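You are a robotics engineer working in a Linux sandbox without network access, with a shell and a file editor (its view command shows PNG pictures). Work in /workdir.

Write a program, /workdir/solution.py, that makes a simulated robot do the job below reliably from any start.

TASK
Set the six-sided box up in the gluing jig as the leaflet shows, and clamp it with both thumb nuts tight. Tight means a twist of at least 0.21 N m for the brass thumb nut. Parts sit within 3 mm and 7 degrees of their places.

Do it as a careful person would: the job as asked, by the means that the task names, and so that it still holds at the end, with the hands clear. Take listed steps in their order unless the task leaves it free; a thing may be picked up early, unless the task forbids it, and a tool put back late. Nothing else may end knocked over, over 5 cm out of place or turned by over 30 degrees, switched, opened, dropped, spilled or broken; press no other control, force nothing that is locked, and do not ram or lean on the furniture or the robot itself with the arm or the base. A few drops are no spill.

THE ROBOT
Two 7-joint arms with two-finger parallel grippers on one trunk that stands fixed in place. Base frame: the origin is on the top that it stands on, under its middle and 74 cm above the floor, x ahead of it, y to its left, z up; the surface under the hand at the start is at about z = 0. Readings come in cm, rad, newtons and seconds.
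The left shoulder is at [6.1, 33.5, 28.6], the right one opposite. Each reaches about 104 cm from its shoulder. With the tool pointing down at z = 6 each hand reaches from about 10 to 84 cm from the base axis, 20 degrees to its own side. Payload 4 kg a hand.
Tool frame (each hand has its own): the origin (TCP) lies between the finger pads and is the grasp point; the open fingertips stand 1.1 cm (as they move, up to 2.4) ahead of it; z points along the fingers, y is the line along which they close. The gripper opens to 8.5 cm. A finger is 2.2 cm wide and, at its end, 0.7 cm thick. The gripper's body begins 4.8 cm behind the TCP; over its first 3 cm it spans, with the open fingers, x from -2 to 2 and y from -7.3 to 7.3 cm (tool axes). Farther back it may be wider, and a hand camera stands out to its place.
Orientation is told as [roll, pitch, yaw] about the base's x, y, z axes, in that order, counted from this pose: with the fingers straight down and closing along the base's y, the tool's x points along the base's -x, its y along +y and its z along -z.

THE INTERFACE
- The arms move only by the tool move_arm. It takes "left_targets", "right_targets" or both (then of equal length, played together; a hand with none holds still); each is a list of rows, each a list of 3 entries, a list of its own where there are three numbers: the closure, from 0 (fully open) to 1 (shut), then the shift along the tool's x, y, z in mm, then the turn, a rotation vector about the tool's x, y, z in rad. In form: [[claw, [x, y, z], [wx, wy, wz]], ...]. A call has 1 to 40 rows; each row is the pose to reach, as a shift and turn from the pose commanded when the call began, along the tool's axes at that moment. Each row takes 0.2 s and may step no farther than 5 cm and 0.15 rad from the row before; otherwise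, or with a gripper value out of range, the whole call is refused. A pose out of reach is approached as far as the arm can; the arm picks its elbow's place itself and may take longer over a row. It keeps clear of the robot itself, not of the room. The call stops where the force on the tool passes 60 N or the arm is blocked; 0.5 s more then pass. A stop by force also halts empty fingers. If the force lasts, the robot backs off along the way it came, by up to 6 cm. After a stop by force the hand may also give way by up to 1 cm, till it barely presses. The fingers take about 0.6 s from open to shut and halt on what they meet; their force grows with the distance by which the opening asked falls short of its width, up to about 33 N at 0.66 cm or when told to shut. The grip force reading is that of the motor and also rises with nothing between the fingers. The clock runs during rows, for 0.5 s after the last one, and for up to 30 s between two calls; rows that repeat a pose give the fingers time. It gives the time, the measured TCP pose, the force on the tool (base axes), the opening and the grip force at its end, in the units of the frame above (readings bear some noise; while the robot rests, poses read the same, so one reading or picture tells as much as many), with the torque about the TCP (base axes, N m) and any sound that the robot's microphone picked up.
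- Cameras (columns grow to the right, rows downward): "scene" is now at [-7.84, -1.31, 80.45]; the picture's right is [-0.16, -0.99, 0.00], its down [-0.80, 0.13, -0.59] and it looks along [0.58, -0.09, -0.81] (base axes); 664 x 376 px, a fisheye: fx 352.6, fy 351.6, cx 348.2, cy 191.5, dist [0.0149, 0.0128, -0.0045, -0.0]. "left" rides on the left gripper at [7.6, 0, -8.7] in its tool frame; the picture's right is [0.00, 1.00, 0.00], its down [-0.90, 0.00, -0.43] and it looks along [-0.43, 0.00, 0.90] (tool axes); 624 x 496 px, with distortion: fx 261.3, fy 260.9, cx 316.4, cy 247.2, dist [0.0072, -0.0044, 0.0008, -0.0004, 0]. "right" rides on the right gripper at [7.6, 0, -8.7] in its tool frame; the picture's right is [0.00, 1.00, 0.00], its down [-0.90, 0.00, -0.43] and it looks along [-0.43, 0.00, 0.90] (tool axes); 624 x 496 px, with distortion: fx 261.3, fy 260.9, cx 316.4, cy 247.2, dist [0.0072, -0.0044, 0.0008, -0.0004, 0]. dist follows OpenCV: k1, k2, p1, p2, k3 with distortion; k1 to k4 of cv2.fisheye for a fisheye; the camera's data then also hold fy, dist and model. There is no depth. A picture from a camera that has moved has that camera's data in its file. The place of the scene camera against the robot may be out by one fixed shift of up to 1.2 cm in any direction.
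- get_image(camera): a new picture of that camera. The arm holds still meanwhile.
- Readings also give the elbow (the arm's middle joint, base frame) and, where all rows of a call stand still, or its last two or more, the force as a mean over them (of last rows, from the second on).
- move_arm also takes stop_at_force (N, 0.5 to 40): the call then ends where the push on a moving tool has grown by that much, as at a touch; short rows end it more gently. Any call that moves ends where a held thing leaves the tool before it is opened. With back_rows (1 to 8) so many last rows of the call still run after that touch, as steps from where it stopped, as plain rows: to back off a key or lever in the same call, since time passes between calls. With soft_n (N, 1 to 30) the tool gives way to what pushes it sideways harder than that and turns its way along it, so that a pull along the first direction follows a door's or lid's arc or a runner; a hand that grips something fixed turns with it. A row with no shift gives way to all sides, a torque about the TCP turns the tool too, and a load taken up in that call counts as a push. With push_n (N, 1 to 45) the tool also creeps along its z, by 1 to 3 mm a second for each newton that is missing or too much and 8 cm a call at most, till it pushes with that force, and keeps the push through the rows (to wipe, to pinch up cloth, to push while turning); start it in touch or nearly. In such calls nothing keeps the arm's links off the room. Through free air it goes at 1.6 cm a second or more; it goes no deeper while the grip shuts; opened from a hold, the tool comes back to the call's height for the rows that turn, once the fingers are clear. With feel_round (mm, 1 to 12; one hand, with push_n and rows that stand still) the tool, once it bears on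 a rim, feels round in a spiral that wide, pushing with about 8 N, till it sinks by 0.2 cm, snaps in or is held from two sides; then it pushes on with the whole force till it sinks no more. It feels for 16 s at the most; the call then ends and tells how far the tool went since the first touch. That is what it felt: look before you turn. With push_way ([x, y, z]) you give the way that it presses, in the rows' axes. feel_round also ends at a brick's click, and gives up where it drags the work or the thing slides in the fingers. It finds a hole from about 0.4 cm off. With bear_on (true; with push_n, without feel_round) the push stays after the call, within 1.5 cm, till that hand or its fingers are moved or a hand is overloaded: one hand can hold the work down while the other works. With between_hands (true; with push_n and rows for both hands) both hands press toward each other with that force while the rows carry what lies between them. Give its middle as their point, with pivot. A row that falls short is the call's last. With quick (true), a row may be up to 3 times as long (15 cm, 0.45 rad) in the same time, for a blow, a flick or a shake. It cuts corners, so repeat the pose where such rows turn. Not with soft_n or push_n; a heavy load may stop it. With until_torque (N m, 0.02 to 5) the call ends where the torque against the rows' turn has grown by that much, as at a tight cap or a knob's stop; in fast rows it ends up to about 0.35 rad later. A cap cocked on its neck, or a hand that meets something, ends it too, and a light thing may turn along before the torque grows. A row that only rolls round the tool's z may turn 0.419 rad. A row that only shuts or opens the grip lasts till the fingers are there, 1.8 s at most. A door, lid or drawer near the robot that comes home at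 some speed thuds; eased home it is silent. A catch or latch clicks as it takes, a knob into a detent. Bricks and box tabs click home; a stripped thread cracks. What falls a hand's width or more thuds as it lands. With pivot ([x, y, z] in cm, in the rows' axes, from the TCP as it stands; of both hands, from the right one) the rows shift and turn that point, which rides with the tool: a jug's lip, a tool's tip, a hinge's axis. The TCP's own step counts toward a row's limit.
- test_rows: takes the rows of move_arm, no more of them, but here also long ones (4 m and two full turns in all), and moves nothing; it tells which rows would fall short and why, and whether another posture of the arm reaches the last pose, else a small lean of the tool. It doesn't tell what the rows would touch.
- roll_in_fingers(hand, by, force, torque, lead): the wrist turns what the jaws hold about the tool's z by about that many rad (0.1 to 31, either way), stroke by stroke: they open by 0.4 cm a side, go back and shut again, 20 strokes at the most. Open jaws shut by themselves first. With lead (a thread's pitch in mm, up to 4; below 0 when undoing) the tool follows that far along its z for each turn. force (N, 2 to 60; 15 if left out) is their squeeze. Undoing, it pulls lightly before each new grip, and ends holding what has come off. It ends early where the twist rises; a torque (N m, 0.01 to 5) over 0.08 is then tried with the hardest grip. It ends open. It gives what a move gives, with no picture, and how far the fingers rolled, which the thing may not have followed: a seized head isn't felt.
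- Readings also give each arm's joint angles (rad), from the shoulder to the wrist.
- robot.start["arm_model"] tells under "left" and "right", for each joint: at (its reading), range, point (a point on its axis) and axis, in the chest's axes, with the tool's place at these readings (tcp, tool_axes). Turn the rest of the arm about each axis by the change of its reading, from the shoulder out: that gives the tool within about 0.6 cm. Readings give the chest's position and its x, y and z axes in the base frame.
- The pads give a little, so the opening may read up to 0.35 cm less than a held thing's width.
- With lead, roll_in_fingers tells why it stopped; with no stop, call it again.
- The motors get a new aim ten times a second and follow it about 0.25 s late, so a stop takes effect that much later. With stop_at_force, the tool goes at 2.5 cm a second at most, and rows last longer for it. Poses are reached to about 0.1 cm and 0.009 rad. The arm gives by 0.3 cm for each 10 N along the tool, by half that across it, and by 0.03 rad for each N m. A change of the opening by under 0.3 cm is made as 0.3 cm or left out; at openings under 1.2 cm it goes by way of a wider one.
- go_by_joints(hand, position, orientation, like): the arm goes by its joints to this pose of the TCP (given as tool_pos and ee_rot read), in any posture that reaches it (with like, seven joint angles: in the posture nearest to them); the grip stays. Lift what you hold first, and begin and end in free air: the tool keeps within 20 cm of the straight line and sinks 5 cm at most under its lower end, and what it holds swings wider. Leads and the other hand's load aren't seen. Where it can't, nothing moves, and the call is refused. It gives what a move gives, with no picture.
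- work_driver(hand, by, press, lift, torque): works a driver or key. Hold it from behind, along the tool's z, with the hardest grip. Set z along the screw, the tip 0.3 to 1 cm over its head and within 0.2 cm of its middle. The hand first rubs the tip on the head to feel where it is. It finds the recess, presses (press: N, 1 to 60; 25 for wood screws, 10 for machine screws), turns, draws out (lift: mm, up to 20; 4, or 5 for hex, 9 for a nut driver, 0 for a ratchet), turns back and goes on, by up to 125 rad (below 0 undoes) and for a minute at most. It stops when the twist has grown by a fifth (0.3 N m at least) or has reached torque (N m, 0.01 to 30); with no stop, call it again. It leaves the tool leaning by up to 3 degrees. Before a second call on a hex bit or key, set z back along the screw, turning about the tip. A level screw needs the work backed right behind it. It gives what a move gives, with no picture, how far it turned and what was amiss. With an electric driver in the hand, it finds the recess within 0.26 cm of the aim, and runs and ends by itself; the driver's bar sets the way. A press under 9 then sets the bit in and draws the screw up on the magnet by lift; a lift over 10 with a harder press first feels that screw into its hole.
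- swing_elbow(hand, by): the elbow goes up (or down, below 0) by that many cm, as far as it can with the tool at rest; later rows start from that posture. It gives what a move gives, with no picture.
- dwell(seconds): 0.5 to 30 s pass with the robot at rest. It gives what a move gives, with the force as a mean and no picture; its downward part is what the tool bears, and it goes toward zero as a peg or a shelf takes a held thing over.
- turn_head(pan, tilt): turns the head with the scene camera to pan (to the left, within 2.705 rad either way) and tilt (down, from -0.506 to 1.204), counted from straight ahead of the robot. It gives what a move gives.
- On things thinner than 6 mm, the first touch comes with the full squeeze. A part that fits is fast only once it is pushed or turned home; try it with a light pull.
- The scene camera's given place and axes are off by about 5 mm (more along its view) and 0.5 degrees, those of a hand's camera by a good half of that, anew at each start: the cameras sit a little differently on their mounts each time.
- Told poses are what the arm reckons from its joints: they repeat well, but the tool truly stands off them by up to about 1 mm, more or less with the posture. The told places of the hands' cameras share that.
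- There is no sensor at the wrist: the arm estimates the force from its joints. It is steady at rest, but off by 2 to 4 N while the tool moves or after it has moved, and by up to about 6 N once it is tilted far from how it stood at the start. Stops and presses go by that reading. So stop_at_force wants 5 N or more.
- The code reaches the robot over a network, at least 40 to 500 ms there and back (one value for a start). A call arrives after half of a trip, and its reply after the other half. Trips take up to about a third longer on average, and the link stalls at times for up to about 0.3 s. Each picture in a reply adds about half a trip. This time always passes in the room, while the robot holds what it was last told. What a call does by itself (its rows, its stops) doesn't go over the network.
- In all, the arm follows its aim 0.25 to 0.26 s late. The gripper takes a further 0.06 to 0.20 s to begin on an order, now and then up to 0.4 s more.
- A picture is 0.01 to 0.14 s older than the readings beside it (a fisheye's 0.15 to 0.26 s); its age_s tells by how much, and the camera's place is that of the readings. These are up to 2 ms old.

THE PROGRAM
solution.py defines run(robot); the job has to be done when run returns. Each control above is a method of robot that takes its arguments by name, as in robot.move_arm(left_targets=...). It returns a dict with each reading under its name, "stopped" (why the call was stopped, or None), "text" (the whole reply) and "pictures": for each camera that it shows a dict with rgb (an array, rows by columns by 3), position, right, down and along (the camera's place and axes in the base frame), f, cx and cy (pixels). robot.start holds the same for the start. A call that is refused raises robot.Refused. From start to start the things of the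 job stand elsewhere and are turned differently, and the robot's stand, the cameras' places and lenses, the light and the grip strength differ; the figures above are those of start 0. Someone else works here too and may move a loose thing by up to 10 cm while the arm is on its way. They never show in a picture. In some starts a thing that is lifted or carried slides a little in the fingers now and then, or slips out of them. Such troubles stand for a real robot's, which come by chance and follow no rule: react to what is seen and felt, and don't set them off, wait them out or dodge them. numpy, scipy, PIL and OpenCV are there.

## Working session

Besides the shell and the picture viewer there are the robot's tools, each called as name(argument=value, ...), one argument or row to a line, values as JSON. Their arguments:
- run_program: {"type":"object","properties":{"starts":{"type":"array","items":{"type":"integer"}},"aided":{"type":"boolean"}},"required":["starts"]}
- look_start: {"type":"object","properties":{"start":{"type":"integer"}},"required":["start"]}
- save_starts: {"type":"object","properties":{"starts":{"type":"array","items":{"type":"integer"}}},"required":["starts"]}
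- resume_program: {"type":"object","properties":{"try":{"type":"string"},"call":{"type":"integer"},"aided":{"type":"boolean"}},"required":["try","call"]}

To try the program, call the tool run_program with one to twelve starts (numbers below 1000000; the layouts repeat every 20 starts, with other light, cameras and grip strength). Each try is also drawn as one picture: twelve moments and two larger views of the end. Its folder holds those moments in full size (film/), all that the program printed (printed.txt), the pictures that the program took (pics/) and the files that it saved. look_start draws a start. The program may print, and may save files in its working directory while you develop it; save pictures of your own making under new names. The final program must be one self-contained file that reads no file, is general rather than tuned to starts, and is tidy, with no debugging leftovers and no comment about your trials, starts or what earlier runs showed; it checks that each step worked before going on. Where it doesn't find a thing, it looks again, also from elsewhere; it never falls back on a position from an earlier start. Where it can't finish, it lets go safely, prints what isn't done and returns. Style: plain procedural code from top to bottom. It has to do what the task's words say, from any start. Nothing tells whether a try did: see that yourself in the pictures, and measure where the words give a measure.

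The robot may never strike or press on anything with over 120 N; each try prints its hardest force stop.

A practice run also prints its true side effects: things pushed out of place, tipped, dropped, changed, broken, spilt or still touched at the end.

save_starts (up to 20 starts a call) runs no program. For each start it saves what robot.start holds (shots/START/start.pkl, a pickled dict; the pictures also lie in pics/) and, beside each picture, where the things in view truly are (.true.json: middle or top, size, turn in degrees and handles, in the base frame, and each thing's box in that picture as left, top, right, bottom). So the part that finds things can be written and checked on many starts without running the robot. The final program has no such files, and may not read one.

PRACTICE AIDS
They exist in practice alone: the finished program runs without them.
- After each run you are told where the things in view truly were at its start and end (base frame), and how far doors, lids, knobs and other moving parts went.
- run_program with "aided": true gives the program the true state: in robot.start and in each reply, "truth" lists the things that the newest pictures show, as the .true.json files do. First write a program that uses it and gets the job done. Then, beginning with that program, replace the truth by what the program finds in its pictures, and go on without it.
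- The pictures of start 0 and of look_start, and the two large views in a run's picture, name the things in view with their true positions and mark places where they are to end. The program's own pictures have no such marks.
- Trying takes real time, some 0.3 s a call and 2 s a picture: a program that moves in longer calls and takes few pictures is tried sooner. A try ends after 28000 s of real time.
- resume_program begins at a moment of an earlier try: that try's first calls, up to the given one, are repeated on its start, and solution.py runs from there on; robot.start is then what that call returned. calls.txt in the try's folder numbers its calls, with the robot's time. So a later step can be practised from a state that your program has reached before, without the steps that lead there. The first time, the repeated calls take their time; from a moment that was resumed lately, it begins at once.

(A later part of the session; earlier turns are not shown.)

run_program(
  starts=[136,129,124,121,122,123,125,127,131,134,138,139],
)

```text
start 136: the program ran to its end; ended at 2820 s after 720 calls; force stops 0; side effects: none; picture: runs/041_start136/film.png
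truly, at the start (base frame, cm): small wall board middle [21.0, 18.5, 2.9], turned -90.0 degrees; small wall board middle [24.6, 18.5, 2.9], turned -90.0 degrees; small wall board middle [28.2, 18.5, 2.9], turned -90.0 degrees; small wall board middle [31.8, 18.5, 2.9], turned -90.0 degrees; small wall board middle [35.4, 18.5, 2.9], turned -90.0 degrees; small wall board middle [39.0, 18.5, 2.9], turned -90.0 degrees; red corner block middle [11.4, -2.5, 2.8], turned 41.0 degrees; red corner block middle [30.6, -51.3, 2.8], turned 122.0 degrees; red corner block middle [43.0, -30.7, 2.8], turned -140.0 degrees; red corner block middle [29.2, -27.6, 2.8], turned -95.0 degrees; red corner block middle [34.2, -32.0, 2.8], turned 76.0 degrees; red corner block middle [25.5, -42.9, 2.8], turned 101.0 degrees; six-sided bottom board middle [23.0, 32.5, 5.9], turned 180.0 degrees; pressing pad middle [39.1, 33.8, 1.5], turned 95.0 degrees; green clamp bar middle [18.5, -17.5, 0.7], turned -11.0 degrees; brass thumb nut middle [14.4, -30.3, 0.9], turned 131.0 degrees
truly, at the end (base frame, cm): small wall board middle [27.0, -6.2, 3.4], turned 0.0 degrees; small wall board middle [31.5, -3.6, 3.4], turned 60.0 degrees; small wall board middle [22.6, 1.6, 3.4], turned -120.0 degrees; red corner block middle [30.5, -7.0, 4.0], turned -60.0 degrees; red corner block middle [20.1, -1.0, 4.0], turned 178.0 degrees; red corner block middle [23.5, -7.0, 4.0], turned -120.0 degrees; red corner block middle [30.5, 5.0, 4.0], turned 59.0 degrees; red corner block middle [33.9, -1.0, 4.0], turned 0.0 degrees; red corner block middle [23.6, 5.0, 4.0], turned 120.0 degrees; six-sided bottom board middle [27.0, -1.1, 5.8], turned 90.0 degrees; pressing pad middle [27.1, -1.0, 7.4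], turned 30.0 degrees; green clamp bar middle [27.0, -0.9, 9.6], turned -90.0 degrees; brass thumb nut middle [27.0, 8.8, 11.1], turned 55.0 degrees; brass thumb nut middle [27.0, -10.8, 11.1], turned 38.0 degrees; grey floor board middle [41.5, 50.0, 6.1], turned 0.0 degrees; small iron weight middle [31.5, 46.1, 2.2], turned -90.0 degrees
The box is set up and both nuts are tight.

start 129: the program ran to its end; ended at 1761 s after 562 calls; force stops 0; side effects: none; picture: runs/041_start129/film.png
truly, at the start (base frame, cm): small wall board middle [26.0, 28.5, 2.9], turned -90.0 degrees; small wall board middle [29.6, 28.5, 2.9], turned -90.0 degrees; small wall board middle [33.2, 28.5, 2.9], turned -90.0 degrees; small wall board middle [36.8, 28.5, 2.9], turned -90.0 degrees; small wall board middle [40.4, 28.5, 2.9], turned -90.0 degrees; small wall board middle [44.0, 28.5, 2.9], turned -90.0 degrees; red corner block middle [41.5, -20.9, 2.8], turned -128.0 degrees; red corner block middle [19.4, 4.5, 2.8], turned 130.0 degrees; red corner block middle [29.8, -11.7, 2.8], turned 143.0 degrees; red corner block middle [23.7, -7.1, 2.8], turned 81.0 degrees; red corner block middle [37.1, -13.5, 2.8], turned 73.0 degrees; red corner block middle [37.7, -7.1, 2.8], turned -125.0 degrees; six-sided bottom board middle [28.0, 42.5, 5.9], turned -180.0 degrees; pressing pad middle [37.3, 39.9, 1.5], turned 98.0 degrees; green clamp bar middle [43.2, -29.3, 0.7], turned -171.0 degrees; brass thumb nut middle [26.3, -35.6, 0.9], turned 19.0 degrees
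truly, at the end (base frame, cm): small wall board middle [36.5, 6.5, 3.4], turned 60.0 degrees; small wall board middle [32.0, 3.8, 3.4], turned 0.0 degrees; small wall board middle [27.5, 6.4, 3.4], turned -60.0 degrees; red corner block middle [35.4, 3.0, 4.0], turned -60.0 degrees; red corner block middle [35.5, 15.0, 4.0], turned 61.0 degrees; red corner block middle [25.1, 9.0, 4.0], turned 178.0 degrees; red corner block middle [38.9, 9.0, 4.0], turned 0.0 degrees; red corner block middle [28.5, 3.0, 4.0], turned -120.0 degrees; red corner block middle [28.6, 15.0, 4.0], turned 120.0 degrees; six-sided bottom board middle [31.9, 8.9, 5.8], turned 30.0 degrees; pressing pad middle [32.0, 9.0, 7.4], turned 30.0 degrees; green clamp bar middle [32.0, 9.0, 9.6], turned -90.0 degrees; brass thumb nut middle [32.0, 18.8, 11.1], turned 136.0 degrees; brass thumb nut middle [32.0, -0.8, 11.1], turned 96.0 degrees; small iron weight middle [36.5, 56.1, 2.2], turned -90.0 degrees; grey floor board middle [46.5, 60.0, 6.1], turned 0.0 degrees
The box is set up and both nuts are tight.

start 124: the program ran to its end; ended at 1536 s after 527 calls; force stops 0; side effects: none; picture: runs/041_start124/film.png
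truly, at the start (base frame, cm): small wall board middle [26.0, 28.5, 2.9], turned -90.0 degrees; small wall board middle [29.6, 28.5, 2.9], turned -90.0 degrees; small wall board middle [33.2, 28.5, 2.9], turned -90.0 degrees; small wall board middle [36.8, 28.5, 2.9], turned -90.0 degrees; small wall board middle [40.4, 28.5, 2.9], turned -90.0 degrees; small wall board middle [44.0, 28.5, 2.9], turned -90.0 degrees; red corner block middle [19.6, -27.8, 2.8], turned -176.0 degrees; red corner block middle [29.6, -19.5, 2.8], turned 156.0 degrees; red corner block middle [19.2, -9.0, 2.8], turned 103.0 degrees; red corner block middle [27.7, -8.2, 2.8], turned 129.0 degrees; red corner block middle [34.4, -13.3, 2.8], turned -9.0 degrees; red corner block middle [45.5, -26.6, 2.8], turned -85.0 degrees; six-sided bottom board middle [28.0, 42.5, 5.9], turned 180.0 degrees; pressing pad middle [49.3, 42.8, 1.5], turned 5.0 degrees; green clamp bar middle [51.4, -19.7, 0.7], turned -2.0 degrees; brass thumb nut middle [50.1, -36.8, 0.9], turned -147.0 degrees
truly, at the end (base frame, cm): small wall board middle [32.0, 3.8, 3.4], turned 0.0 degrees; small wall board middle [36.5, 6.4, 3.4], turned -120.0 degrees; small wall board middle [27.5, 11.5, 3.4], turned -120.0 degrees; small wall board middle [36.4, 11.6, 3.4], turned -60.0 degrees; small wall board middle [27.5, 6.4, 3.4], turned -60.0 degrees; red corner block middle [28.5, 3.0, 4.0], turned -120.0 degrees; red corner block middle [28.6, 15.0, 4.0], turned 119.0 degrees; red corner block middle [35.5, 3.0, 4.0], turned -59.0 degrees; red corner block middle [25.1, 9.0, 4.0], turned 179.0 degrees; red corner block middle [35.4, 15.0, 4.0], turned 60.0 degrees; red corner block middle [38.9, 9.0, 4.0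], turned 0.0 degrees; six-sided bottom board middle [31.9, 9.0, 5.8], turned 30.0 degrees; pressing pad middle [32.0, 9.0, 7.4], turned -30.0 degrees; green clamp bar middle [32.0, 8.9, 9.6], turned 90.0 degrees; brass thumb nut middle [32.0, -0.8, 11.1], turned -114.0 degrees; brass thumb nut middle [32.0, 18.8, 11.1], turned 3.0 degrees
The box is set up and both nuts are tight.

start 121: the program ran to its end; ended at 1749 s after 535 calls; force stops 0; side effects: none; picture: runs/041_start121/film.png
truly, at the start (base frame, cm): small wall board middle [26.0, 13.5, 2.9], turned -90.0 degrees; small wall board middle [29.6, 13.5, 2.9], turned -90.0 degrees; small wall board middle [33.2, 13.5, 2.9], turned -90.0 degrees; small wall board middle [36.8, 13.5, 2.9], turned -90.0 degrees; small wall board middle [40.4, 13.5, 2.9], turned -90.0 degrees; small wall board middle [44.0, 13.5, 2.9], turned -90.0 degrees; red corner block middle [35.8, -36.5, 2.8], turned 158.0 degrees; red corner block middle [26.3, -24.1, 2.8], turned 76.0 degrees; red corner block middle [34.9, -51.5, 2.8], turned -111.0 degrees; red corner block middle [38.6, -24.4, 2.8], turned 29.0 degrees; red corner block middle [32.0, -29.7, 2.8], turned -24.0 degrees; red corner block middle [24.5, -37.5, 2.8], turned -3.0 degrees; six-sided bottom board middle [28.0, 27.5, 5.9], turned 180.0 degrees; pressing pad middle [42.4, 29.0, 1.5], turned 177.0 degrees; green clamp bar middle [48.5, -45.2, 0.7], turned 85.0 degrees; brass thumb nut middle [36.6, -42.2, 0.9], turned -96.0 degrees
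truly, at the end (base frame, cm): small wall board middle [36.5, -8.6, 3.4], turned -120.0 degrees; small wall board middle [27.5, -3.5, 3.4], turned -121.0 degrees; small wall board middle [36.5, -3.4, 3.4], turned -60.0 degrees; small wall board middle [32.0, -11.2, 3.4], turned 0.0 degrees; red corner block middle [35.4, -0.1, 4.0], turned 60.0 degrees; red corner block middle [28.5, -12.0, 4.0], turned -119.0 degrees; red corner block middle [28.6, 0.0, 4.0], turned 120.0 degrees; red corner block middle [25.1, -6.0, 4.0], turned 180.0 degrees; red corner block middle [38.9, -6.0, 4.0], turned 0.0 degrees; red corner block middle [35.5, -12.0, 4.0], turned -59.0 degrees; six-sided bottom board middle [31.9, -6.0, 5.8], turned 30.0 degrees; pressing pad middle [32.0, -6.0, 7.4], turned 150.0 degrees; green clamp bar middle [32.0, -6.0, 9.6], turned -90.0 degrees; brass thumb nut middle [32.0, -15.8, 11.1], turned -26.0 degrees; brass thumb nut middle [32.0, 3.8, 11.1], turned 51.0 degrees; grey floor board middle [46.5, 45.0, 6.1], turned 0.0 degrees
The box is set up and both nuts are tight.

start 122: the program ran to its end; ended at 1378 s after 490 calls; force stops 0; side effects: none; picture: runs/041_start122/film.png
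truly, at the start (base frame, cm): small wall board middle [31.0, 18.5, 2.9], turned -90.0 degrees; small wall board middle [34.6, 18.5, 2.9], turned -90.0 degrees; small wall board middle [38.2, 18.5, 2.9], turned -90.0 degrees; small wall board middle [41.8, 18.5, 2.9], turned -90.0 degrees; small wall board middle [45.4, 18.5, 2.9], turned -90.0 degrees; small wall board middle [49.0, 18.5, 2.9], turned -90.0 degrees; red corner block middle [27.0, -38.8, 2.8], turned -85.0 degrees; red corner block middle [33.7, -41.8, 2.8], turned -124.0 degrees; red corner block middle [23.6, -11.8, 2.8], turned -93.0 degrees; red corner block middle [29.7, -32.5, 2.8], turned 176.0 degrees; red corner block middle [38.6, -48.3, 2.8], turned -73.0 degrees; red corner block middle [20.1, -22.2, 2.8], turned -145.0 degrees; six-sided bottom board middle [33.0, 32.5, 5.9], turned 180.0 degrees; pressing pad middle [46.4, 31.8, 1.5], turned -116.0 degrees; green clamp bar middle [55.0, -32.4, 0.7], turned -25.0 degrees; brass thumb nut middle [38.3, -34.4, 0.9], turned 101.0 degrees
truly, at the end (base frame, cm): small wall board middle [41.5, 1.5, 3.4], turned -60.0 degrees; small wall board middle [32.5, 1.5, 3.4], turned -120.0 degrees; small wall board middle [32.5, -3.6, 3.4], turned 120.0 degrees; small wall board middle [41.4, -3.6, 3.4], turned -120.0 degrees; small wall board middle [37.0, -6.2, 3.4], turned 0.0 degrees; red corner block middle [40.5, -7.0, 4.0], turned -60.0 degrees; red corner block middle [33.5, -7.0, 4.0], turned -118.0 degrees; red corner block middle [30.1, -1.0, 4.0], turned 179.0 degrees; red corner block middle [40.4, 5.0, 4.0], turned 60.0 degrees; red corner block middle [43.9, -1.0, 4.0], turned 0.0 degrees; red corner block middle [33.5, 5.0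, 4.0], turned 121.0 degrees; six-sided bottom board middle [37.0, -1.0, 5.8], turned 30.0 degrees; pressing pad middle [37.0, -1.1, 7.4], turned -150.0 degrees; green clamp bar middle [37.0, -1.0, 9.6], turned 90.0 degrees; brass thumb nut middle [37.0, 8.8, 11.1], turned -31.0 degrees; brass thumb nut middle [37.0, -10.8, 11.1], turned 134.0 degrees
The box is set up and both nuts are tight.

start 123: the program ran to its end; ended at 1840 s after 549 calls; force stops 0; side effects: none; picture: runs/041_start123/film.png
truly, at the start (base frame, cm): small wall board middle [31.0, 18.5, 2.9], turned -90.0 degrees; small wall board middle [34.6, 18.5, 2.9], turned -90.0 degrees; small wall board middle [38.2, 18.5, 2.9], turned -90.0 degrees; small wall board middle [41.8, 18.5, 2.9], turned -90.0 degrees; small wall board middle [45.4, 18.5, 2.9], turned -90.0 degrees; small wall board middle [49.0, 18.5, 2.9], turned -90.0 degrees; red corner block middle [41.7, -29.9, 2.8], turned 99.0 degrees; red corner block middle [21.8, -1.0, 2.8], turned -53.0 degrees; red corner block middle [23.9, -9.6, 2.8], turned -156.0 degrees; red corner block middle [12.1, -23.3, 2.8], turned -134.0 degrees; red corner block middle [48.6, -26.6, 2.8], turned 56.0 degrees; red corner block middle [50.9, -48.5, 2.8], turned 146.0 degrees; six-sided bottom board middle [33.0, 32.5, 5.9], turned -180.0 degrees; pressing pad middle [48.9, 31.8, 1.5], turned -31.0 degrees; green clamp bar middle [37.0, -40.7, 0.7], turned 178.0 degrees; brass thumb nut middle [34.4, -28.0, 0.9], turned -154.0 degrees
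truly, at the end (base frame, cm): small wall board middle [37.0, -6.1, 3.4], turned 0.0 degrees; small wall board middle [32.5, 1.6, 3.4], turned -120.0 degrees; small wall board middle [32.5, -3.6, 3.4], turned 120.0 degrees; small wall board middle [41.4, -3.6, 3.4], turned -120.0 degrees; red corner block middle [33.5, 5.0, 4.0], turned 119.0 degrees; red corner block middle [43.9, -1.0, 4.0], turned 1.0 degrees; red corner block middle [30.1, -1.0, 4.0], turned -179.0 degrees; red corner block middle [33.5, -7.0, 4.0], turned -120.0 degrees; red corner block middle [40.5, 5.0, 4.0], turned 60.0 degrees; red corner block middle [40.5, -7.0, 4.0], turned -60.0 degrees; six-sided bottom board middle [36.9, -1.0, 5.8], turned 30.0 degrees; pressing pad middle [37.0, -1.1, 7.4], turned -90.0 degrees; green clamp bar middle [37.0, -1.0, 9.6], turned -90.0 degrees; brass thumb nut middle [37.0, -10.8, 11.1], turned -92.0 degrees; brass thumb nut middle [37.0, 8.8, 11.1], turned 90.0 degrees; brass spacer middle [31.5, 49.6, 1.9], turned -90.0 degrees
The box is set up and both nuts are tight.

start 125: the program ran to its end; ended at 1494 s after 522 calls; force stops 0; side effects: none; picture: runs/041_start125/film.png
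truly, at the start (base frame, cm): small wall board middle [31.0, 28.5, 2.9], turned -90.0 degrees; small wall board middle [34.6, 28.5, 2.9], turned -90.0 degrees; small wall board middle [38.2, 28.5, 2.9], turned -90.0 degrees; small wall board middle [41.8, 28.5, 2.9], turned -90.0 degrees; small wall board middle [45.4, 28.5, 2.9], turned -90.0 degrees; small wall board middle [49.0, 28.5, 2.9], turned -90.0 degrees; red corner block middle [40.8, -5.4, 2.8], turned 72.0 degrees; red corner block middle [31.6, -8.7, 2.8], turned -128.0 degrees; red corner block middle [24.1, 10.4, 2.8], turned -1.0 degrees; red corner block middle [44.2, -11.9, 2.8], turned -173.0 degrees; red corner block middle [38.4, -14.3, 2.8], turned -132.0 degrees; red corner block middle [46.4, -21.0, 2.8], turned 90.0 degrees; six-sided bottom board middle [33.0, 42.5, 5.9], turned 180.0 degrees; pressing pad middle [50.5, 42.4, 1.5], turned -110.0 degrees; green clamp bar middle [63.5, -20.8, 0.7], turned 141.0 degrees; brass thumb nut middle [11.9, -19.5, 0.9], turned -53.0 degrees
truly, at the end (base frame, cm): small wall board middle [37.0, 3.8, 3.4], turned 0.0 degrees; small wall board middle [32.6, 6.4, 3.4], turned -60.0 degrees; red corner block middle [40.5, 15.0, 4.0], turned 61.0 degrees; red corner block middle [40.5, 3.0, 4.0], turned -60.0 degrees; red corner block middle [43.9, 9.0, 4.0], turned 0.0 degrees; red corner block middle [33.5, 3.0, 4.0], turned -118.0 degrees; red corner block middle [33.6, 15.0, 4.0], turned 120.0 degrees; red corner block middle [30.1, 9.0, 4.0], turned 180.0 degrees; six-sided bottom board middle [36.9, 9.0, 5.8], turned 30.0 degrees; pressing pad middle [37.0, 9.0, 7.4], turned 150.0 degrees; green clamp bar middle [37.0, 9.0, 9.6], turned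 -90.0 degrees; brass thumb nut middle [37.0, 18.8, 11.1], turned 22.0 degrees; brass thumb nut middle [37.0, -0.8, 11.1], turned 153.0 degrees; small iron weight middle [41.5, 56.1, 2.2], turned -90.0 degrees; brass spacer middle [31.5, 59.6, 1.9], turned -90.0 degrees; grey floor board middle [51.5, 60.0, 6.1], turned 0.0 degrees
The box is set up and both nuts are tight.

start 127: the program ran to its end; ended at 1777 s after 585 calls; force stops 0; side effects: none; picture: runs/041_start127/film.png
truly, at the start (base frame, cm): small wall board middle [21.0, 8.5, 2.9], turned -90.0 degrees; small wall board middle [24.6, 8.5, 2.9], turned -90.0 degrees; small wall board middle [28.2, 8.5, 2.9], turned -90.0 degrees; small wall board middle [31.8, 8.5, 2.9], turned -90.0 degrees; small wall board middle [35.4, 8.5, 2.9], turned -90.0 degrees; small wall board middle [39.0, 8.5, 2.9], turned -90.0 degrees; red corner block middle [19.3, -58.9, 2.8], turned 22.0 degrees; red corner block middle [22.8, -27.2, 2.8], turned 143.0 degrees; red corner block middle [32.4, -25.6, 2.8], turned -3.0 degrees; red corner block middle [25.8, -49.2, 2.8], turned 87.0 degrees; red corner block middle [7.5, -11.7, 2.8], turned -105.0 degrees; six-sided bottom board middle [23.0, 22.5, 5.9], turned 180.0 degrees; pressing pad middle [42.5, 22.8, 1.5], turned -100.0 degrees; green clamp bar middle [34.9, -36.5, 0.7], turned -3.0 degrees; brass thumb nut middle [12.7, -54.6, 0.9], turned -158.0 degrees; brass thumb nut middle [16.7, -43.3, 0.9], turned -103.0 degrees
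truly, at the end (base frame, cm): small wall board middle [31.4, -8.4, 3.4], turned -60.0 degrees; small wall board middle [31.5, -13.6, 3.4], turned -120.0 degrees; small wall board middle [22.6, -8.4, 3.4], turned -120.0 degrees; small wall board middle [27.0, -16.2, 3.4], turned 0.0 degrees; red corner block middle [30.5, -5.0, 4.0], turned 60.0 degrees; red corner block middle [20.1, -11.0, 4.0], turned 178.0 degrees; red corner block middle [33.9, -11.0, 4.0], turned 0.0 degrees; red corner block middle [23.6, -5.1, 4.0], turned 120.0 degrees; red corner block middle [30.5, -17.0, 4.0], turned -60.0 degrees; red corner block middle [23.5, -17.0, 4.0], turned -120.0 degrees; six-sided bottom board middle [26.9, -11.1, 5.8], turned 30.0 degrees; pressing pad middle [27.1, -11.0, 7.4], turned -150.0 degrees; green clamp bar middle [27.0, -11.0, 9.6], turned 90.0 degrees; brass thumb nut middle [27.0, -20.8, 11.1], turned 24.0 degrees; brass thumb nut middle [27.0, -1.2, 11.1], turned 35.0 degrees; grey floor board middle [41.5, 40.0, 6.1], turned 0.0 degrees
The box is set up and both nuts are tight.

start 131: the program ran to its end; ended at 2339 s after 642 calls; force stops 0; side effects: none; picture: runs/041_start131/film.png
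truly, at the start (base frame, cm): small wall board middle [31.0, 28.5, 2.9], turned -90.0 degrees; small wall board middle [34.6, 28.5, 2.9], turned -90.0 degrees; small wall board middle [38.2, 28.5, 2.9], turned -90.0 degrees; small wall board middle [41.8, 28.5, 2.9], turned -90.0 degrees; small wall board middle [45.4, 28.5, 2.9], turned -90.0 degrees; small wall board middle [49.0, 28.5, 2.9], turned -90.0 degrees; red corner block middle [15.7, 10.9, 2.8], turned 90.0 degrees; red corner block middle [49.1, 5.6, 2.8], turned -55.0 degrees; red corner block middle [39.8, -8.8, 2.8], turned -88.0 degrees; red corner block middle [21.3, -36.0, 2.8], turned -50.0 degrees; red corner block middle [24.5, -9.2, 2.8], turned 16.0 degrees; red corner block middle [18.4, -1.9, 2.8], turned -122.0 degrees; six-sided bottom board middle [33.0, 42.5, 5.9], turned 180.0 degrees; pressing pad middle [52.6, 42.6, 1.5], turned 21.0 degrees; green clamp bar middle [46.8, -21.9, 0.7], turned -29.0 degrees; brass thumb nut middle [31.2, -35.6, 0.9], turned 31.0 degrees
truly, at the end (base frame, cm): small wall board middle [41.5, 6.4, 3.4], turned -120.0 degrees; small wall board middle [32.5, 11.6, 3.4], turned -120.0 degrees; small wall board middle [32.5, 6.4, 3.4], turned -60.0 degrees; small wall board middle [41.5, 11.6, 3.4], turned -60.0 degrees; small wall board middle [37.0, 3.9, 3.4], turned 0.0 degrees; red corner block middle [33.5, 3.0, 4.0], turned -121.0 degrees; red corner block middle [43.9, 9.0, 4.0], turned 0.0 degrees; red corner block middle [30.1, 9.0, 4.0], turned 179.0 degrees; red corner block middle [40.5, 3.0, 4.0], turned -61.0 degrees; red corner block middle [40.5, 15.0, 4.0], turned 61.0 degrees; red corner block middle [33.6, 15.0, 4.0], turned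 120.0 degrees; six-sided bottom board middle [37.1, 9.0, 5.8], turned 30.0 degrees; pressing pad middle [37.0, 9.0, 7.4], turned -30.0 degrees; green clamp bar middle [37.0, 9.1, 9.6], turned 90.0 degrees; brass thumb nut middle [37.0, -0.8, 11.1], turned 136.0 degrees; brass thumb nut middle [37.0, 18.8, 11.1], turned -105.0 degrees
The box is set up and both nuts are tight.

start 134: the program ran to its end; ended at 1423 s after 514 calls; force stops 0; side effects: none; picture: runs/041_start134/film.png
truly, at the start (base frame, cm): small wall board middle [31.0, 13.5, 2.9], turned -90.0 degrees; small wall board middle [34.6, 13.5, 2.9], turned -90.0 degrees; small wall board middle [38.2, 13.5, 2.9], turned -90.0 degrees; small wall board middle [41.8, 13.5, 2.9], turned -90.0 degrees; small wall board middle [45.4, 13.5, 2.9], turned -90.0 degrees; small wall board middle [49.0, 13.5, 2.9], turned -90.0 degrees; red corner block middle [39.3, -23.5, 2.8], turned 150.0 degrees; red corner block middle [27.3, -38.9, 2.8], turned 158.0 degrees; red corner block middle [21.7, -27.5, 2.8], turned 49.0 degrees; red corner block middle [34.1, -45.2, 2.8], turned -79.0 degrees; red corner block middle [52.6, -31.3, 2.8], turned 48.0 degrees; red corner block middle [13.9, -39.1, 2.8], turned -145.0 degrees; six-sided bottom board middle [33.0, 27.5, 5.9], turned -180.0 degrees; pressing pad middle [51.7, 26.7, 1.5], turned 91.0 degrees; green clamp bar middle [44.5, -40.1, 0.7], turned -84.0 degrees; brass thumb nut middle [20.7, -50.8, 0.9], turned 24.0 degrees
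truly, at the end (base frame, cm): small wall board middle [32.6, -8.6, 3.4], turned 120.0 degrees; small wall board middle [32.5, -3.5, 3.4], turned -120.0 degrees; small wall board middle [37.0, -11.2, 3.4], turned 0.0 degrees; small wall board middle [41.5, -8.6, 3.4], turned -120.0 degrees; red corner block middle [40.4, 0.0, 4.0], turned 60.0 degrees; red corner block middle [30.1, -6.0, 4.0], turned 179.0 degrees; red corner block middle [33.5, -12.0, 4.0], turned -119.0 degrees; red corner block middle [43.9, -6.0, 4.0], turned 0.0 degrees; red corner block middle [33.6, 0.0, 4.0], turned 120.0 degrees; red corner block middle [40.5, -12.0, 4.0], turned -60.0 degrees; six-sided bottom board middle [37.0, -6.1, 5.8], turned 30.0 degrees; pressing pad middle [37.0, -6.1, 7.4], turned 30.0 degrees; green clamp bar middle [37.1, -6.0, 9.6], turned 90.0 degrees; brass thumb nut middle [37.0, 3.8, 11.1], turned 136.0 degrees; brass thumb nut middle [37.0, -15.8, 11.1], turned -74.0 degrees; brass spacer middle [31.5, 44.6, 1.9], turned -90.0 degrees
The box is set up and both nuts are tight.

start 138: the program ran to its end; ended at 1529 s after 553 calls; force stops 0; side effects: none; picture: runs/041_start138/film.png
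truly, at the start (base frame, cm): small wall board middle [31.0, 18.5, 2.9], turned -90.0 degrees; small wall board middle [34.6, 18.5, 2.9], turned -90.0 degrees; small wall board middle [38.2, 18.5, 2.9], turned -90.0 degrees; small wall board middle [41.8, 18.5, 2.9], turned -90.0 degrees; small wall board middle [45.4, 18.5, 2.9], turned -90.0 degrees; small wall board middle [49.0, 18.5, 2.9], turned -90.0 degrees; red corner block middle [41.1, -17.0, 2.8], turned 140.0 degrees; red corner block middle [48.4, -37.0, 2.8], turned 5.0 degrees; red corner block middle [29.6, -16.5, 2.8], turned 112.0 degrees; red corner block middle [31.7, -29.4, 2.8], turned -133.0 degrees; red corner block middle [22.8, -6.4, 2.8], turned 172.0 degrees; red corner block middle [38.8, -28.8, 2.8], turned -144.0 degrees; six-sided bottom board middle [33.0, 32.5, 5.9], turned -180.0 degrees; pressing pad middle [41.4, 30.3, 1.5], turned 86.0 degrees; green clamp bar middle [57.7, -22.9, 0.7], turned 20.0 degrees; brass thumb nut middle [20.4, -18.8, 0.9], turned -70.0 degrees
truly, at the end (base frame, cm): small wall board middle [32.5, -3.6, 3.4], turned 120.0 degrees; small wall board middle [32.6, 1.6, 3.4], turned -120.0 degrees; small wall board middle [37.0, -6.1, 3.4], turned 0.0 degrees; small wall board middle [41.5, -3.5, 3.4], turned -120.0 degrees; red corner block middle [40.4, 5.0, 4.0], turned 60.0 degrees; red corner block middle [43.9, -1.0, 4.0], turned 0.0 degrees; red corner block middle [33.6, 5.0, 4.0], turned 120.0 degrees; red corner block middle [33.5, -7.0, 4.0], turned -118.0 degrees; red corner block middle [40.4, -7.0, 4.0], turned -60.0 degrees; red corner block middle [30.1, -1.0, 4.0], turned 179.0 degrees; six-sided bottom board middle [37.0,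 -1.0, 5.8], turned 30.0 degrees; pressing pad middle [37.0, -1.0, 7.4], turned 30.0 degrees; green clamp bar middle [37.0, -0.9, 9.6], turned 90.0 degrees; brass thumb nut middle [37.0, -10.8, 11.1], turned -29.0 degrees; brass thumb nut middle [37.0, 8.8, 11.1], turned 7.0 degrees; brass spacer middle [31.5, 49.6, 1.9], turned -90.0 degrees
The box is set up and both nuts are tight.

start 139: the program ran to its end; ended at 1677 s after 540 calls; force stops 0; side effects: none; picture: runs/041_start139/film.png
truly, at the start (base frame, cm): small wall board middle [31.0, 8.5, 2.9], turned -90.0 degrees; small wall board middle [34.6, 8.5, 2.9], turned -90.0 degrees; small wall board middle [38.2, 8.5, 2.9], turned -90.0 degrees; small wall board middle [41.8, 8.5, 2.9], turned -90.0 degrees; small wall board middle [45.4, 8.5, 2.9], turned -90.0 degrees; small wall board middle [49.0, 8.5, 2.9], turned -90.0 degrees; red corner block middle [50.1, -29.1, 2.8], turned -97.0 degrees; red corner block middle [33.8, -36.9, 2.8], turned -19.0 degrees; red corner block middle [22.9, -24.3, 2.8], turned -128.0 degrees; red corner block middle [40.2, -29.5, 2.8], turned 90.0 degrees; red corner block middle [49.0, -10.1, 2.8], turned 83.0 degrees; red corner block middle [42.0, -45.0, 2.8], turned -6.0 degrees; six-sided bottom board middle [33.0, 22.5, 5.9], turned 180.0 degrees; pressing pad middle [56.5, 20.8, 1.5], turned 125.0 degrees; green clamp bar middle [33.8, -61.6, 0.7], turned -166.0 degrees; brass thumb nut middle [60.7, -39.0, 0.9], turned 125.0 degrees
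truly, at the end (base frame, cm): small wall board middle [41.5, -13.6, 3.4], turned -120.0 degrees; small wall board middle [37.0, -16.1, 3.4], turned 0.0 degrees; small wall board middle [41.4, -8.4, 3.4], turned -60.0 degrees; small wall board middle [32.5, -13.6, 3.4], turned -60.0 degrees; small wall board middle [32.5, -8.4, 3.4], turned -120.0 degrees; red corner block middle [30.1, -11.0, 4.0], turned 179.0 degrees; red corner block middle [43.9, -11.0, 4.0], turned 0.0 degrees; red corner block middle [33.5, -5.1, 4.0], turned 121.0 degrees; red corner block middle [40.4, -5.0, 4.0], turned 60.0 degrees; red corner block middle [40.5, -17.0, 4.0], turned -60.0 degrees; red corner block middle [33.5, -17.0, 4.0], turned -119.0 degrees; six-sided bottom board middle [37.0, -11.0, 5.8], turned 30.0 degrees; pressing pad middle [37.0, -11.0, 7.4], turned 90.0 degrees; green clamp bar middle [37.1, -11.0, 9.6], turned -90.0 degrees; brass thumb nut middle [37.0, -1.2, 11.1], turned -9.0 degrees; brass thumb nut middle [37.0, -20.8, 11.1], turned -93.0 degrees
The box is set up and both nuts are tight.
```

View /workdir/runs/041_start136/film.png

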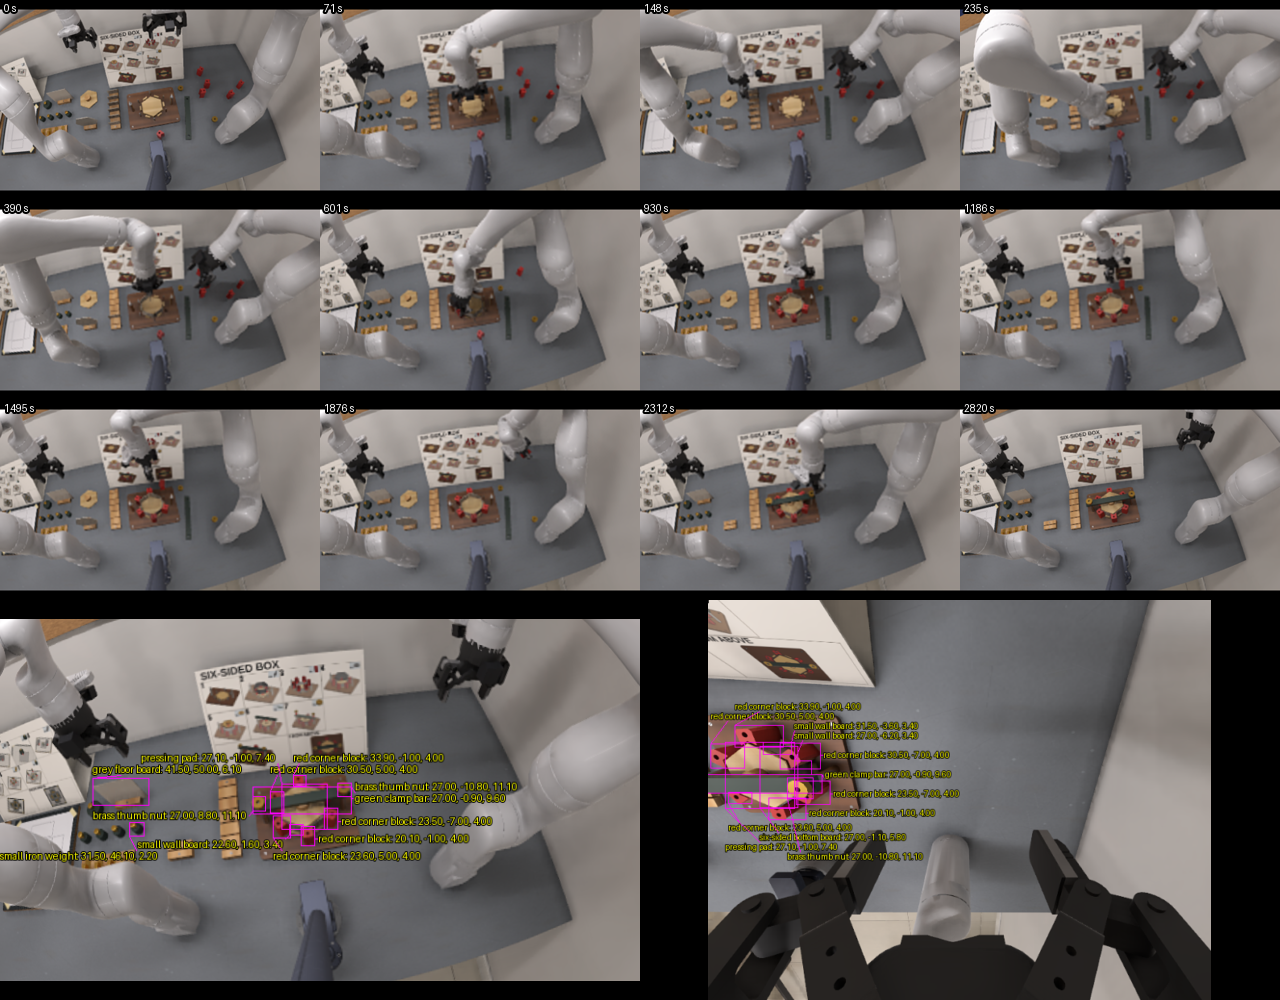

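```bash
cd /workdir && ls runs/041_start136 && cat cs.py && for d in runs/041_*; do echo $d; grep -c . $d/calls.txt; grep -n "roll_in" $d/calls.txt | tail -6 | cut -c1-330; done | head -60
```

```text
calls.txt
film
film.png
pics
printed.txt
solution.py
import sys,re
# compact calls: cs.py RUN from to
run=sys.argv[1]; a,b=int(sys.argv[2]),int(sys.argv[3]); out=[]
for l in open(f"runs/{run}/calls.txt"):
    m=re.match(r"(\d+) ([\d.]+) s (\w+)",l)
    if m and a<=int(m[1])<=b:
        c={"move_arm":"m","go_by_joints":"j","get_image":"P","roll_in_fingers":"R"}[m[3]]
        out.append(f" P{m[1]}@{float(m[2]):.0f} " if c=="P" else c)
print("".join(out))
runs/041_start121
535
502:502 1467.3 s roll_in_fingers
511:511 1519.6 s roll_in_fingers
512:512 1588.7 s roll_in_fingers
521:521 1638.4 s roll_in_fingers
522:522 1706.0 s roll_in_fingers
530:530 1740.8 s roll_in_fingers
runs/041_start122
490
455:455 1195.2 s roll_in_fingers
464:464 1267.8 s roll_in_fingers
472:472 1317.0 s roll_in_fingers
473:473 1328.5 s roll_in_fingers
483:483 1357.3 s roll_in_fingers
484:484 1368.9 s roll_in_fingers
runs/041_start123
549
513:513 1589.7 s roll_in_fingers
522:522 1653.4 s roll_in_fingers
523:523 1694.2 s roll_in_fingers
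533:533 1726.9 s roll_in_fingers
534:534 1789.4 s roll_in_fingers
543:543 1828.6 s roll_in_fingers
runs/041_start124
526
495:495 1353.6 s roll_in_fingers
502:502 1427.6 s roll_in_fingers
509:509 1471.5 s roll_in_fingers
510:510 1483.1 s roll_in_fingers
519:519 1512.7 s roll_in_fingers
520:520 1524.7 s roll_in_fingers
runs/041_start125
522
490:490 1306.2 s roll_in_fingers
497:497 1379.7 s roll_in_fingers
505:505 1431.0 s roll_in_fingers
506:506 1442.5 s roll_in_fingers
516:516 1472.2 s roll_in_fingers
517:517 1484.2 s roll_in_fingers
runs/041_start127
583
549:549 1582.7 s roll_in_fingers
558:558 1657.7 s roll_in_fingers
567:567 1712.5 s roll_in_fingers
568:568 1724.4 s roll_in_fingers
577:577 1756.6 s roll_in_fingers
578:578 1768.3 s roll_in_fingers
runs/041_start129
562
530:530 1475.9 s roll_in_fingers
538:538 1549.3 s roll_in_fingers
546:546 1603.0 s roll_in_fingers
547:547 1650.0 s roll_in_fingers
556:556 1692.6 s roll_in_fingers
557:557 1746.7 s roll_in_fingers
runs/041_start131
642
606:606 1975.1 s roll_in_fingers
614:614 2037.1 s roll_in_fingers
```

```bash
cd /workdir && cat src/dev.py && cat rebuild.py && cat ps.py && for s in 136 131; do echo $s; python cs.py 041_start$s 0 800; done
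```

```text
# ---- dev only
import pickle, time, os
np.set_printoptions(precision=2, suppress=True, linewidth=200)
DEV = {"calls": 0, "log": [], "npic": 0, "t0": time.process_time(), "truth": {}}
def _p6(T):
    e = Rotation.from_matrix(T[:3, :3]).as_euler("xyz", degrees=True)
    return "(%.2f %.2f %.2f | %.1f %.1f %.1f)" % (*T[:3, 3], *e)
def _say(*a):
    with open("log.txt", "a") as f: print("[%d %.0fs]" % (DEV["calls"], STATE["reading"]["time"]), *a, file=f)
def _snap():
    return {k: v for k, v in STATE.items() if k != "robot"}
def _wrap(name, show):
    inner = globals()[name]
    def outer(*a, **k):
        out = inner(*a, **k)
        text = show(out, *a, **k)
        if text: _say(name, text)
        return out
    globals()[name] = outer
def _truth(r):
    for t in r.get("truth") or []:
        pass
    if r.get("truth"): DEV["truth"] = r["truth"]
_command = command
def command(control, **arguments):
    out = _command(control, **arguments)
    if not (out or "").startswith("refused"): DEV["calls"] += 1
    r = STATE["reading"]
    h = arguments.get("hand") or ("left" if "left_targets" in arguments else "right")
    DEV["log"].append((DEV["calls"], control, {k: v for k, v in arguments.items() if "targets" not in k}, r["time"], h, _p6(tool(h)), r[h + "_force"], r[h + "_width"], np.round(r[h + "_joint angles"], 2).tolist(), out))
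    extra = [l for l in r["text"].split("\n") if l != out and not l.startswith(("time", "left_", "right_", "chest", "head", "left joints", "right joints", "truth"))]
    if out or extra: _say(control, h, _p6(tool(h)), r[h + "_force"], r[h + "_ft_torque"], r[h + "_width"], (out or "").replace("stopped in ", "").replace("the force on the tool changed by as much as was asked", "touch")[:60], extra or "")
    return out
def look(hand):
    r = STATE["robot"].get_image(camera=hand)
    DEV["calls"] += 1; DEV["npic"] += 1
    _truth(r)
    v = as_view(hand, r["pictures"][hand], reading(hand, "width"))
    v["n"] = DEV["npic"]
    for h in OTHER:
        if STATE[h]["load"] and r.get("truth"):
            k = STATE[h]["load"]["kind"]
            at = STATE[h]["jig"] @ tool(h) @ STATE[h]["load"]["grip"]
            mid = middle_of(k, at)
            t = min(r["truth"], key=lambda t: norm(np.array(t["centre"]) - mid))
            _say("TRUE held", t["name"], "off in part axes", (np.array(t["centre"]) - mid) @ at[:3, :3], "tilt", t["tilt"], "yaw", t["yaw"], "believed", _p6(at))
    pic = {k: x for k, x in r["pictures"][hand].items() if k != "rgb"}
    DEV.setdefault("views", []).append(pickle.dumps((v["n"], hand, pic, reading(hand, "width"), _snap(), r.get("truth"))))
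    return v
_fit = fit
def fit(views, edges, pose, *a, **k):
    out = _fit(views, edges, pose, *a, **k)
    DEV["last"] = (views[0].get("n"), out[1], out[0], pose)
    return out
def _last(): return "pic %s support %.2f at %s" % (DEV["last"][0], DEV["last"][1], _p6(DEV["last"][2]))
_wrap("find_jig", lambda o, h: _last())
_wrap("fit_jig", lambda o, v, g: _last())
_wrap("creep", lambda o, h, *a: "%s %s" % (o, joints(h)))
_wrap("find_leaflet", lambda o, h: _last())
_wrap("calibrate", lambda o, h: "%s %s %s jig %s mount %s" % (h, o, _last(), _p6(STATE[h]["jig"]), _p6(STATE[h]["mount_error"])))
_wrap("spot", lambda o, v, kind, *a: "pic %s %s %s" % (v[-1].get("n"), kind, " ".join(_p6(p) for p in o)) if o else "")
_wrap("plan_shift", lambda o, h, kind, *a: "%s %s cost %.1f goal %s" % (kind, o["hand"], o["cost"], _p6(o["goal"])) if o else kind + " NONE")
_wrap("work", lambda o: "RESULT %s" % o)
_wrap("feel_for_seat", lambda o, h, c, *a: "%s at %s" % (o, (inv(c) @ tool(h))[:3, 3]))
_wrap("insert", lambda o, h, g: "%s" % o)
_wrap("set_down", lambda o, h, g: "%s" % o)
_wrap("tighten", lambda o, n: "%s" % o)
_wrap("look_again", lambda o, v, kind, part: "%s %s -> %s moved %.2f %.1f" % (kind, _last(), _p6(o), *gap(part, o)) if o is not None else "NONE " + _last())
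_wrap("pick", lambda o, h, kind, part, grip: "%s %s %s width %.2f part %s grip %s" % (h, kind, o, reading(h, "width"), _p6(part), _p6(grip["tool"] @ DOWN)))
_wrap("travel", lambda o, h, p: "" if o or p is None else "FAILED %s to %s" % (h, _p6(p)))
_wrap("lower_into", lambda o, h, goal, *a: "%s off %s force %s" % (o, _p6(inv(goal) @ tool(h) @ STATE[h]["load"]["grip"]), reading(h, "force")))
_wrap("start_thread", lambda o, h: "%s %s %s" % (o, _p6(tool(h)), reading(h, "force")))
_wrap("check_seat", lambda o, v, kind, seat, *a: "%s %s %s off %s" % (kind, o is not None, _last(), _p6(inv(seat) @ DEV["last"][2])))
_measure = measure_grip
def measure_grip(hand, view):
    before = STATE[hand]["load"]["grip"]
    out = _measure(hand, view)
    _say("measure_grip", view["hand"], out, "pic", view.get("n"), "support %.2f" % DEV["last"][1], "change in part frame", _p6(inv(before) @ STATE[hand]["load"]["grip"]))
    return out
def _trueboard():
    t = [t for t in DEV["truth"] or [] if t["name"].startswith("six")]
    return "TRUE %s %s %s" % (moved(inv(STATE["left"]["jig"]), t[0]["centre"]), t[0]["tilt"], t[0]["yaw"]) if t else ""
_wrap("find_board", lambda o, h: "%s %s" % (_p6(o) if o is not None else None, _trueboard()))
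_wrap("nudge_board", lambda o, h, *b: "%s" % (DEV["log"][-2][5:7],))
_wrap("jig_in", lambda o, v: _last())
def _marked(name):
    inner = globals()[name]
    def outer(*a):
        DEV.setdefault("marks", {})[DEV["calls"]] = pickle.dumps(_snap())
        _say("MARK", name, *[x for x in a if isinstance(x, (str, int))])
        return inner(*a)
    globals()[name] = outer
for _n in ("set_part", "set_nut", "set_board", "tighten", "search"): _marked(_n)
RESUME = None
def _resume(robot):
    import glob
    marks = pickle.load(open("/workdir/runs/%s/dev.pkl" % RESUME[0], "rb"))["marks"]
    STATE.clear(); STATE.update(pickle.loads(marks[RESUME[1]]), robot=robot)
    DEV["calls"] = RESUME[1]
    for h in OTHER: STATE[h].setdefault("barred", [])
_run = run
def run(robot):
    global begin, set_up
    if RESUME:
        begin, set_up = _resume, lambda: True
    try:
        _run(robot)
    finally:
        _say("cpu %.0f" % (time.process_time() - DEV["t0"]))
        pickle.dump({k: DEV.get(k) for k in ("log", "views", "marks")}, open("dev.pkl", "wb"))
def from_view(robot, run, n):
    import glob
    dev = pickle.load(open(glob.glob("/workdir/runs/%03d_*/dev.pkl" % run)[0], "rb"))
    STATE.clear(); STATE.update(pickle.loads(dev["views"][n-1])[4], robot=robot)
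def _dump():
    pickle.dump({k: DEV.get(k) for k in ("log", "views", "marks")}, open("dev.pkl", "wb"))
for _n, _k in (("set_part", None), ("set_nut", "nut"), ("set_board", "board")):
    def _skipping(inner, fixed):
        def outer(*a):
            kind = fixed or a[0]; number = a[-1] if a else 0
            return number in STATE["seated"][kind] or inner(*a)
        return outer
    globals()[_n] = _skipping(globals()[_n], _k)
"""rebuild.py RUN START : STATE after set_up, from the pictures of a plain run"""
from dv import *
import types
def picture(f):
    j=json.load(open(f[:-4]+".json")); j["rgb"]=np.array(Image.open(f).convert("RGB")); return j
def rebuild(run,start):
    d=pickle.load(open(f"shots/{start}/start.pkl","rb")); begin(types.SimpleNamespace(start=d))
    pics=iter([f for f in sorted(glob.glob(f"runs/{run}/pics/*.png")) if "/000_" not in f])
    def look(hand):
        f=next(pics); assert hand in f,(hand,f); p=picture(f); v=as_view(hand,p,8.5); v["rgb"]=p["rgb"]; v["n"]=int(os.path.basename(f)[:3]); return v
    keep={k:getattr(S,k) for k in ("look","travel","park","jump","set_opening")}
    S.look=look; S.travel=lambda h,p:p is not None; S.park=lambda h:True; S.jump=lambda *a:None; S.set_opening=lambda *a:None
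    print(S.set_up())
    for k,f in keep.items(): setattr(S,k,f)
def view(run,n):
    f=glob.glob(f"runs/{run}/pics/%03d_*.png"%n)[0]; p=picture(f); v=as_view("left" if "left" in f else "right",p,8.5); v["rgb"]=p["rgb"]; v["n"]=n; return v
import ps
def at_call(run,c,w=8.5):
    f=ps.files(run)[c]; p=picture(f); v=as_view("left" if "left" in f else "right",p,w); v["rgb"]=p["rgb"]; v["n"]=c; return v
import sys,re,glob
from PIL import Image, ImageDraw
def files(run):
    calls=[int(l.split()[0]) for l in open(f"runs/{run}/calls.txt") if "get_image" in l]
    fs=[f for f in sorted(glob.glob(f"runs/{run}/pics/*.png")) if "/000_" not in f]
    assert len(fs)==len(calls),(len(fs),len(calls))
    return dict(zip(calls,fs))
if __name__=="__main__":
    F=files(sys.argv[1]); ns=[int(x) for x in sys.argv[2:]]; c=3
    W=Image.new('RGB',(520*c,413*((len(ns)+c-1)//c)))
    for k,n in enumerate(ns):
        i=Image.open(F[n]).convert("RGB").resize((520,413)); ImageDraw.Draw(i).text((4,4),str(n),fill=(255,255,0),font_size=20); W.paste(i,(k%c*520,k//c*413))
    W.save('/workdir/v/a.png')
136
jjj P4@20 j P6@23 j P8@29 j P10@36 j P12@51 j P14@54 jj P17@69 j P19@71 j P21@78 j P23@84 j P25@100 j P27@103 j P29@109 j P31@115 j P33@122 jj P36@129 jjj P40@142 j P42@148 mmmmmmj P50@166 j P52@171 mmmmmmj P60@186 j P62@197 j P64@205 mmmmmmjj P73@223 j P75@227 mmmmmmj P83@244 j P85@256 j P87@263 mmmmmmj P95@278 j P97@282 mmmmmmj P105@299 j P107@307 j P109@310 j P111@317 mmmmmmj P119@335 j P121@339 mmmmmmjjj P131@358 j P133@366 j P135@374 mmmmmmj P143@390 j P145@392 mmmmmmmmmmmmj P159@417 j P161@427 j P163@434 mmmmmmjj P172@452 j P174@456 mmmmmmmmmmmmj P188@482 jj P191@494 mmmmmmj P199@511 mmmmmm P206@528 j P208@533 mmmmmmjj P217@552 mmmmmm P224@568 j P226@574 mmmmmmjj P235@591 mmmmmm P242@606 j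 P244@612 mmmmmmjj P253@629 mmmmmm P260@645 jj P263@655 mmmmmmj P271@668 mmmmmmj P279@682 mmmmmmjjj P289@700 mmmmmm P296@715 jj P299@728 jj P302@742 mmmmmmjjj P312@760 mmmmmmj P320@779 mmmmmmjjmmmj P333@803 j P335@808 j P337@828 j P339@842 j P341@867 j P343@880 jj P346@916 j P348@930 j P350@938 j P352@944 j P354@960 j P356@976 j P358@996 j P360@1009 jj P363@1050 j P365@1065 j P367@1074 j P369@1080 j P371@1096 j P373@1113 j P375@1136 j P377@1148 jj P380@1186 j P382@1201 j P384@1210 j P386@1216 j P388@1231 j P390@1247 j P392@1268 j P394@1284 jj P397@1322 j P399@1337 j P401@1344 j P403@1350 j P405@1366 j P407@1383 j P409@1404 j P411@1416 jj P414@1453 j P416@1467 j P418@1475 j P420@1480 j P422@1495 j P424@1513 j P426@1534 j P428@1548 jj P431@1587 j P433@1601 jj P436@1609 j P438@1615 j P440@1636 j P442@1657 j P444@1678 j P446@1690 j P448@1698 j P450@1702 jjj P454@1721 j P456@1735 j P458@1745 jj P461@1782 j P463@1795 mmmmmmjjj P473@1818 mmmmmmjmj P483@1848 jjj P487@1863 mmmmmmjjjjjjjjjjjjmj P508@1893 mmmmmmjj P517@1913 mmmmmmjj P526@1929 mmmmmm P533@1944 jj P536@1953 j P538@1957 mmmmmmjjj P548@1977 j P550@1982 mmmmmmmmj P560@2011 j P562@2022 jj P565@2031 mmmmmmjj P574@2047 mmmmmm P581@2058 jj P584@2065 mmmmmmjj P593@2083 mmmmmm P600@2096 jj P603@2100 mmmmmmj P611@2122 mmmmmmmmm P621@2144 jj P624@2158 mmmmmmj P632@2174 mmmmmmjj P641@2191 mmmmmmjj P650@2209 mmmmmmmmm P660@2231 j P662@2241 mmRmjm P669@2314 mmRmjm P676@2387 mmRRmjm P684@2483 j P686@2486 mmRmjm P693@2560 mmRmjm P700@2633 mmRRmjm P708@2705 j P710@2708 mmRRmjm P718@2816 j
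131
jjj P4@19 j P6@23 j P8@28 j P10@35 j P12@50 j P14@54 jj P17@66 j P19@68 j P21@74 j P23@80 j P25@96 j P27@100 j P29@104 j P31@110 j P33@116 jj P36@122 jjj P40@136 j P42@142 mmmmmmjj P51@161 j P53@165 mmmmmmj P61@180 j P63@188 j P65@193 mmmmmmj P73@209 j P75@211 mmmmmmj P83@226 j P85@230 j P87@235 mmmmmmjj P96@251 j P98@255 mmmmmmj P106@270 j P108@277 j P110@283 mmmmmmjj P119@302 j P121@306 mmmmmmjjj P131@325 jjj P135@335 j P137@339 mmmmmmjj P146@356 j P148@359 mmmmmmj P156@374 j P158@378 j P160@383 mmmmmmjj P169@399 j P171@403 mmmmmmmmmmmmmmmmj P189@435 jj P192@445 mmmmmmj P200@458 mmmmmm P207@473 j P209@477 mmmmmmj P217@492 mmmmmm P224@507 j P226@510 mmmmmmj P234@525 mmmmmm P241@540 jjj P245@551 mmmmmmmmj P255@569 j P257@574 j P259@586 mmmmmmmmj P269@604 j P271@609 j P273@622 mmmmmmjjj P283@641 mmmmmm P290@656 jj P293@668 mmmmmmjjj P303@686 mmmmmmj P311@702 mmmmmmjjj P321@719 mmmmmm P328@734 jj P331@742 mmmmmmj P339@756 mmmmmmj P347@772 mmmmmmj P355@784 mmmmmm P362@799 jj P365@810 j P367@816 mmmmmmj P375@838 j P377@844 mmmmmmmmj P387@877 j P389@884 mjmmmmj P397@907 j P399@914 mjmmmmj P407@938 j P409@945 jj P412@955 mmmmmmjj P421@969 mmmmmm P428@980 jj P431@987 mmmmmmjj P440@1003 mmmmmm P447@1016 jj P450@1026 mmmmmmj P458@1039 mmmmmmj P466@1053 mmmmmmj P474@1068 mmmmmmmmm P484@1088 jj P487@1102 mmmmmmj P495@1115 mmmmmmj P503@1130 mmmmmmj P511@1145 mmmmmmmmm P521@1166 j P523@1176 mmRmjjm P531@1249 mmRmjm P538@1320 mmRmjm P545@1402 mmRRmmjm P554@1510 j P556@1513 mmRmjm P563@1586 mmRmjm P570@1659 mmRmjm P577@1714 mmRmmjm P585@1807 mmRRmjm P593@1900 mmRmmjm P601@1934 j P603@1937 mmRmjjm P611@1990 mmRmjm P618@2050 mmRmjm P625@2112 mmRRmjjm P634@2247 mmRmjm P641@2334 j
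```

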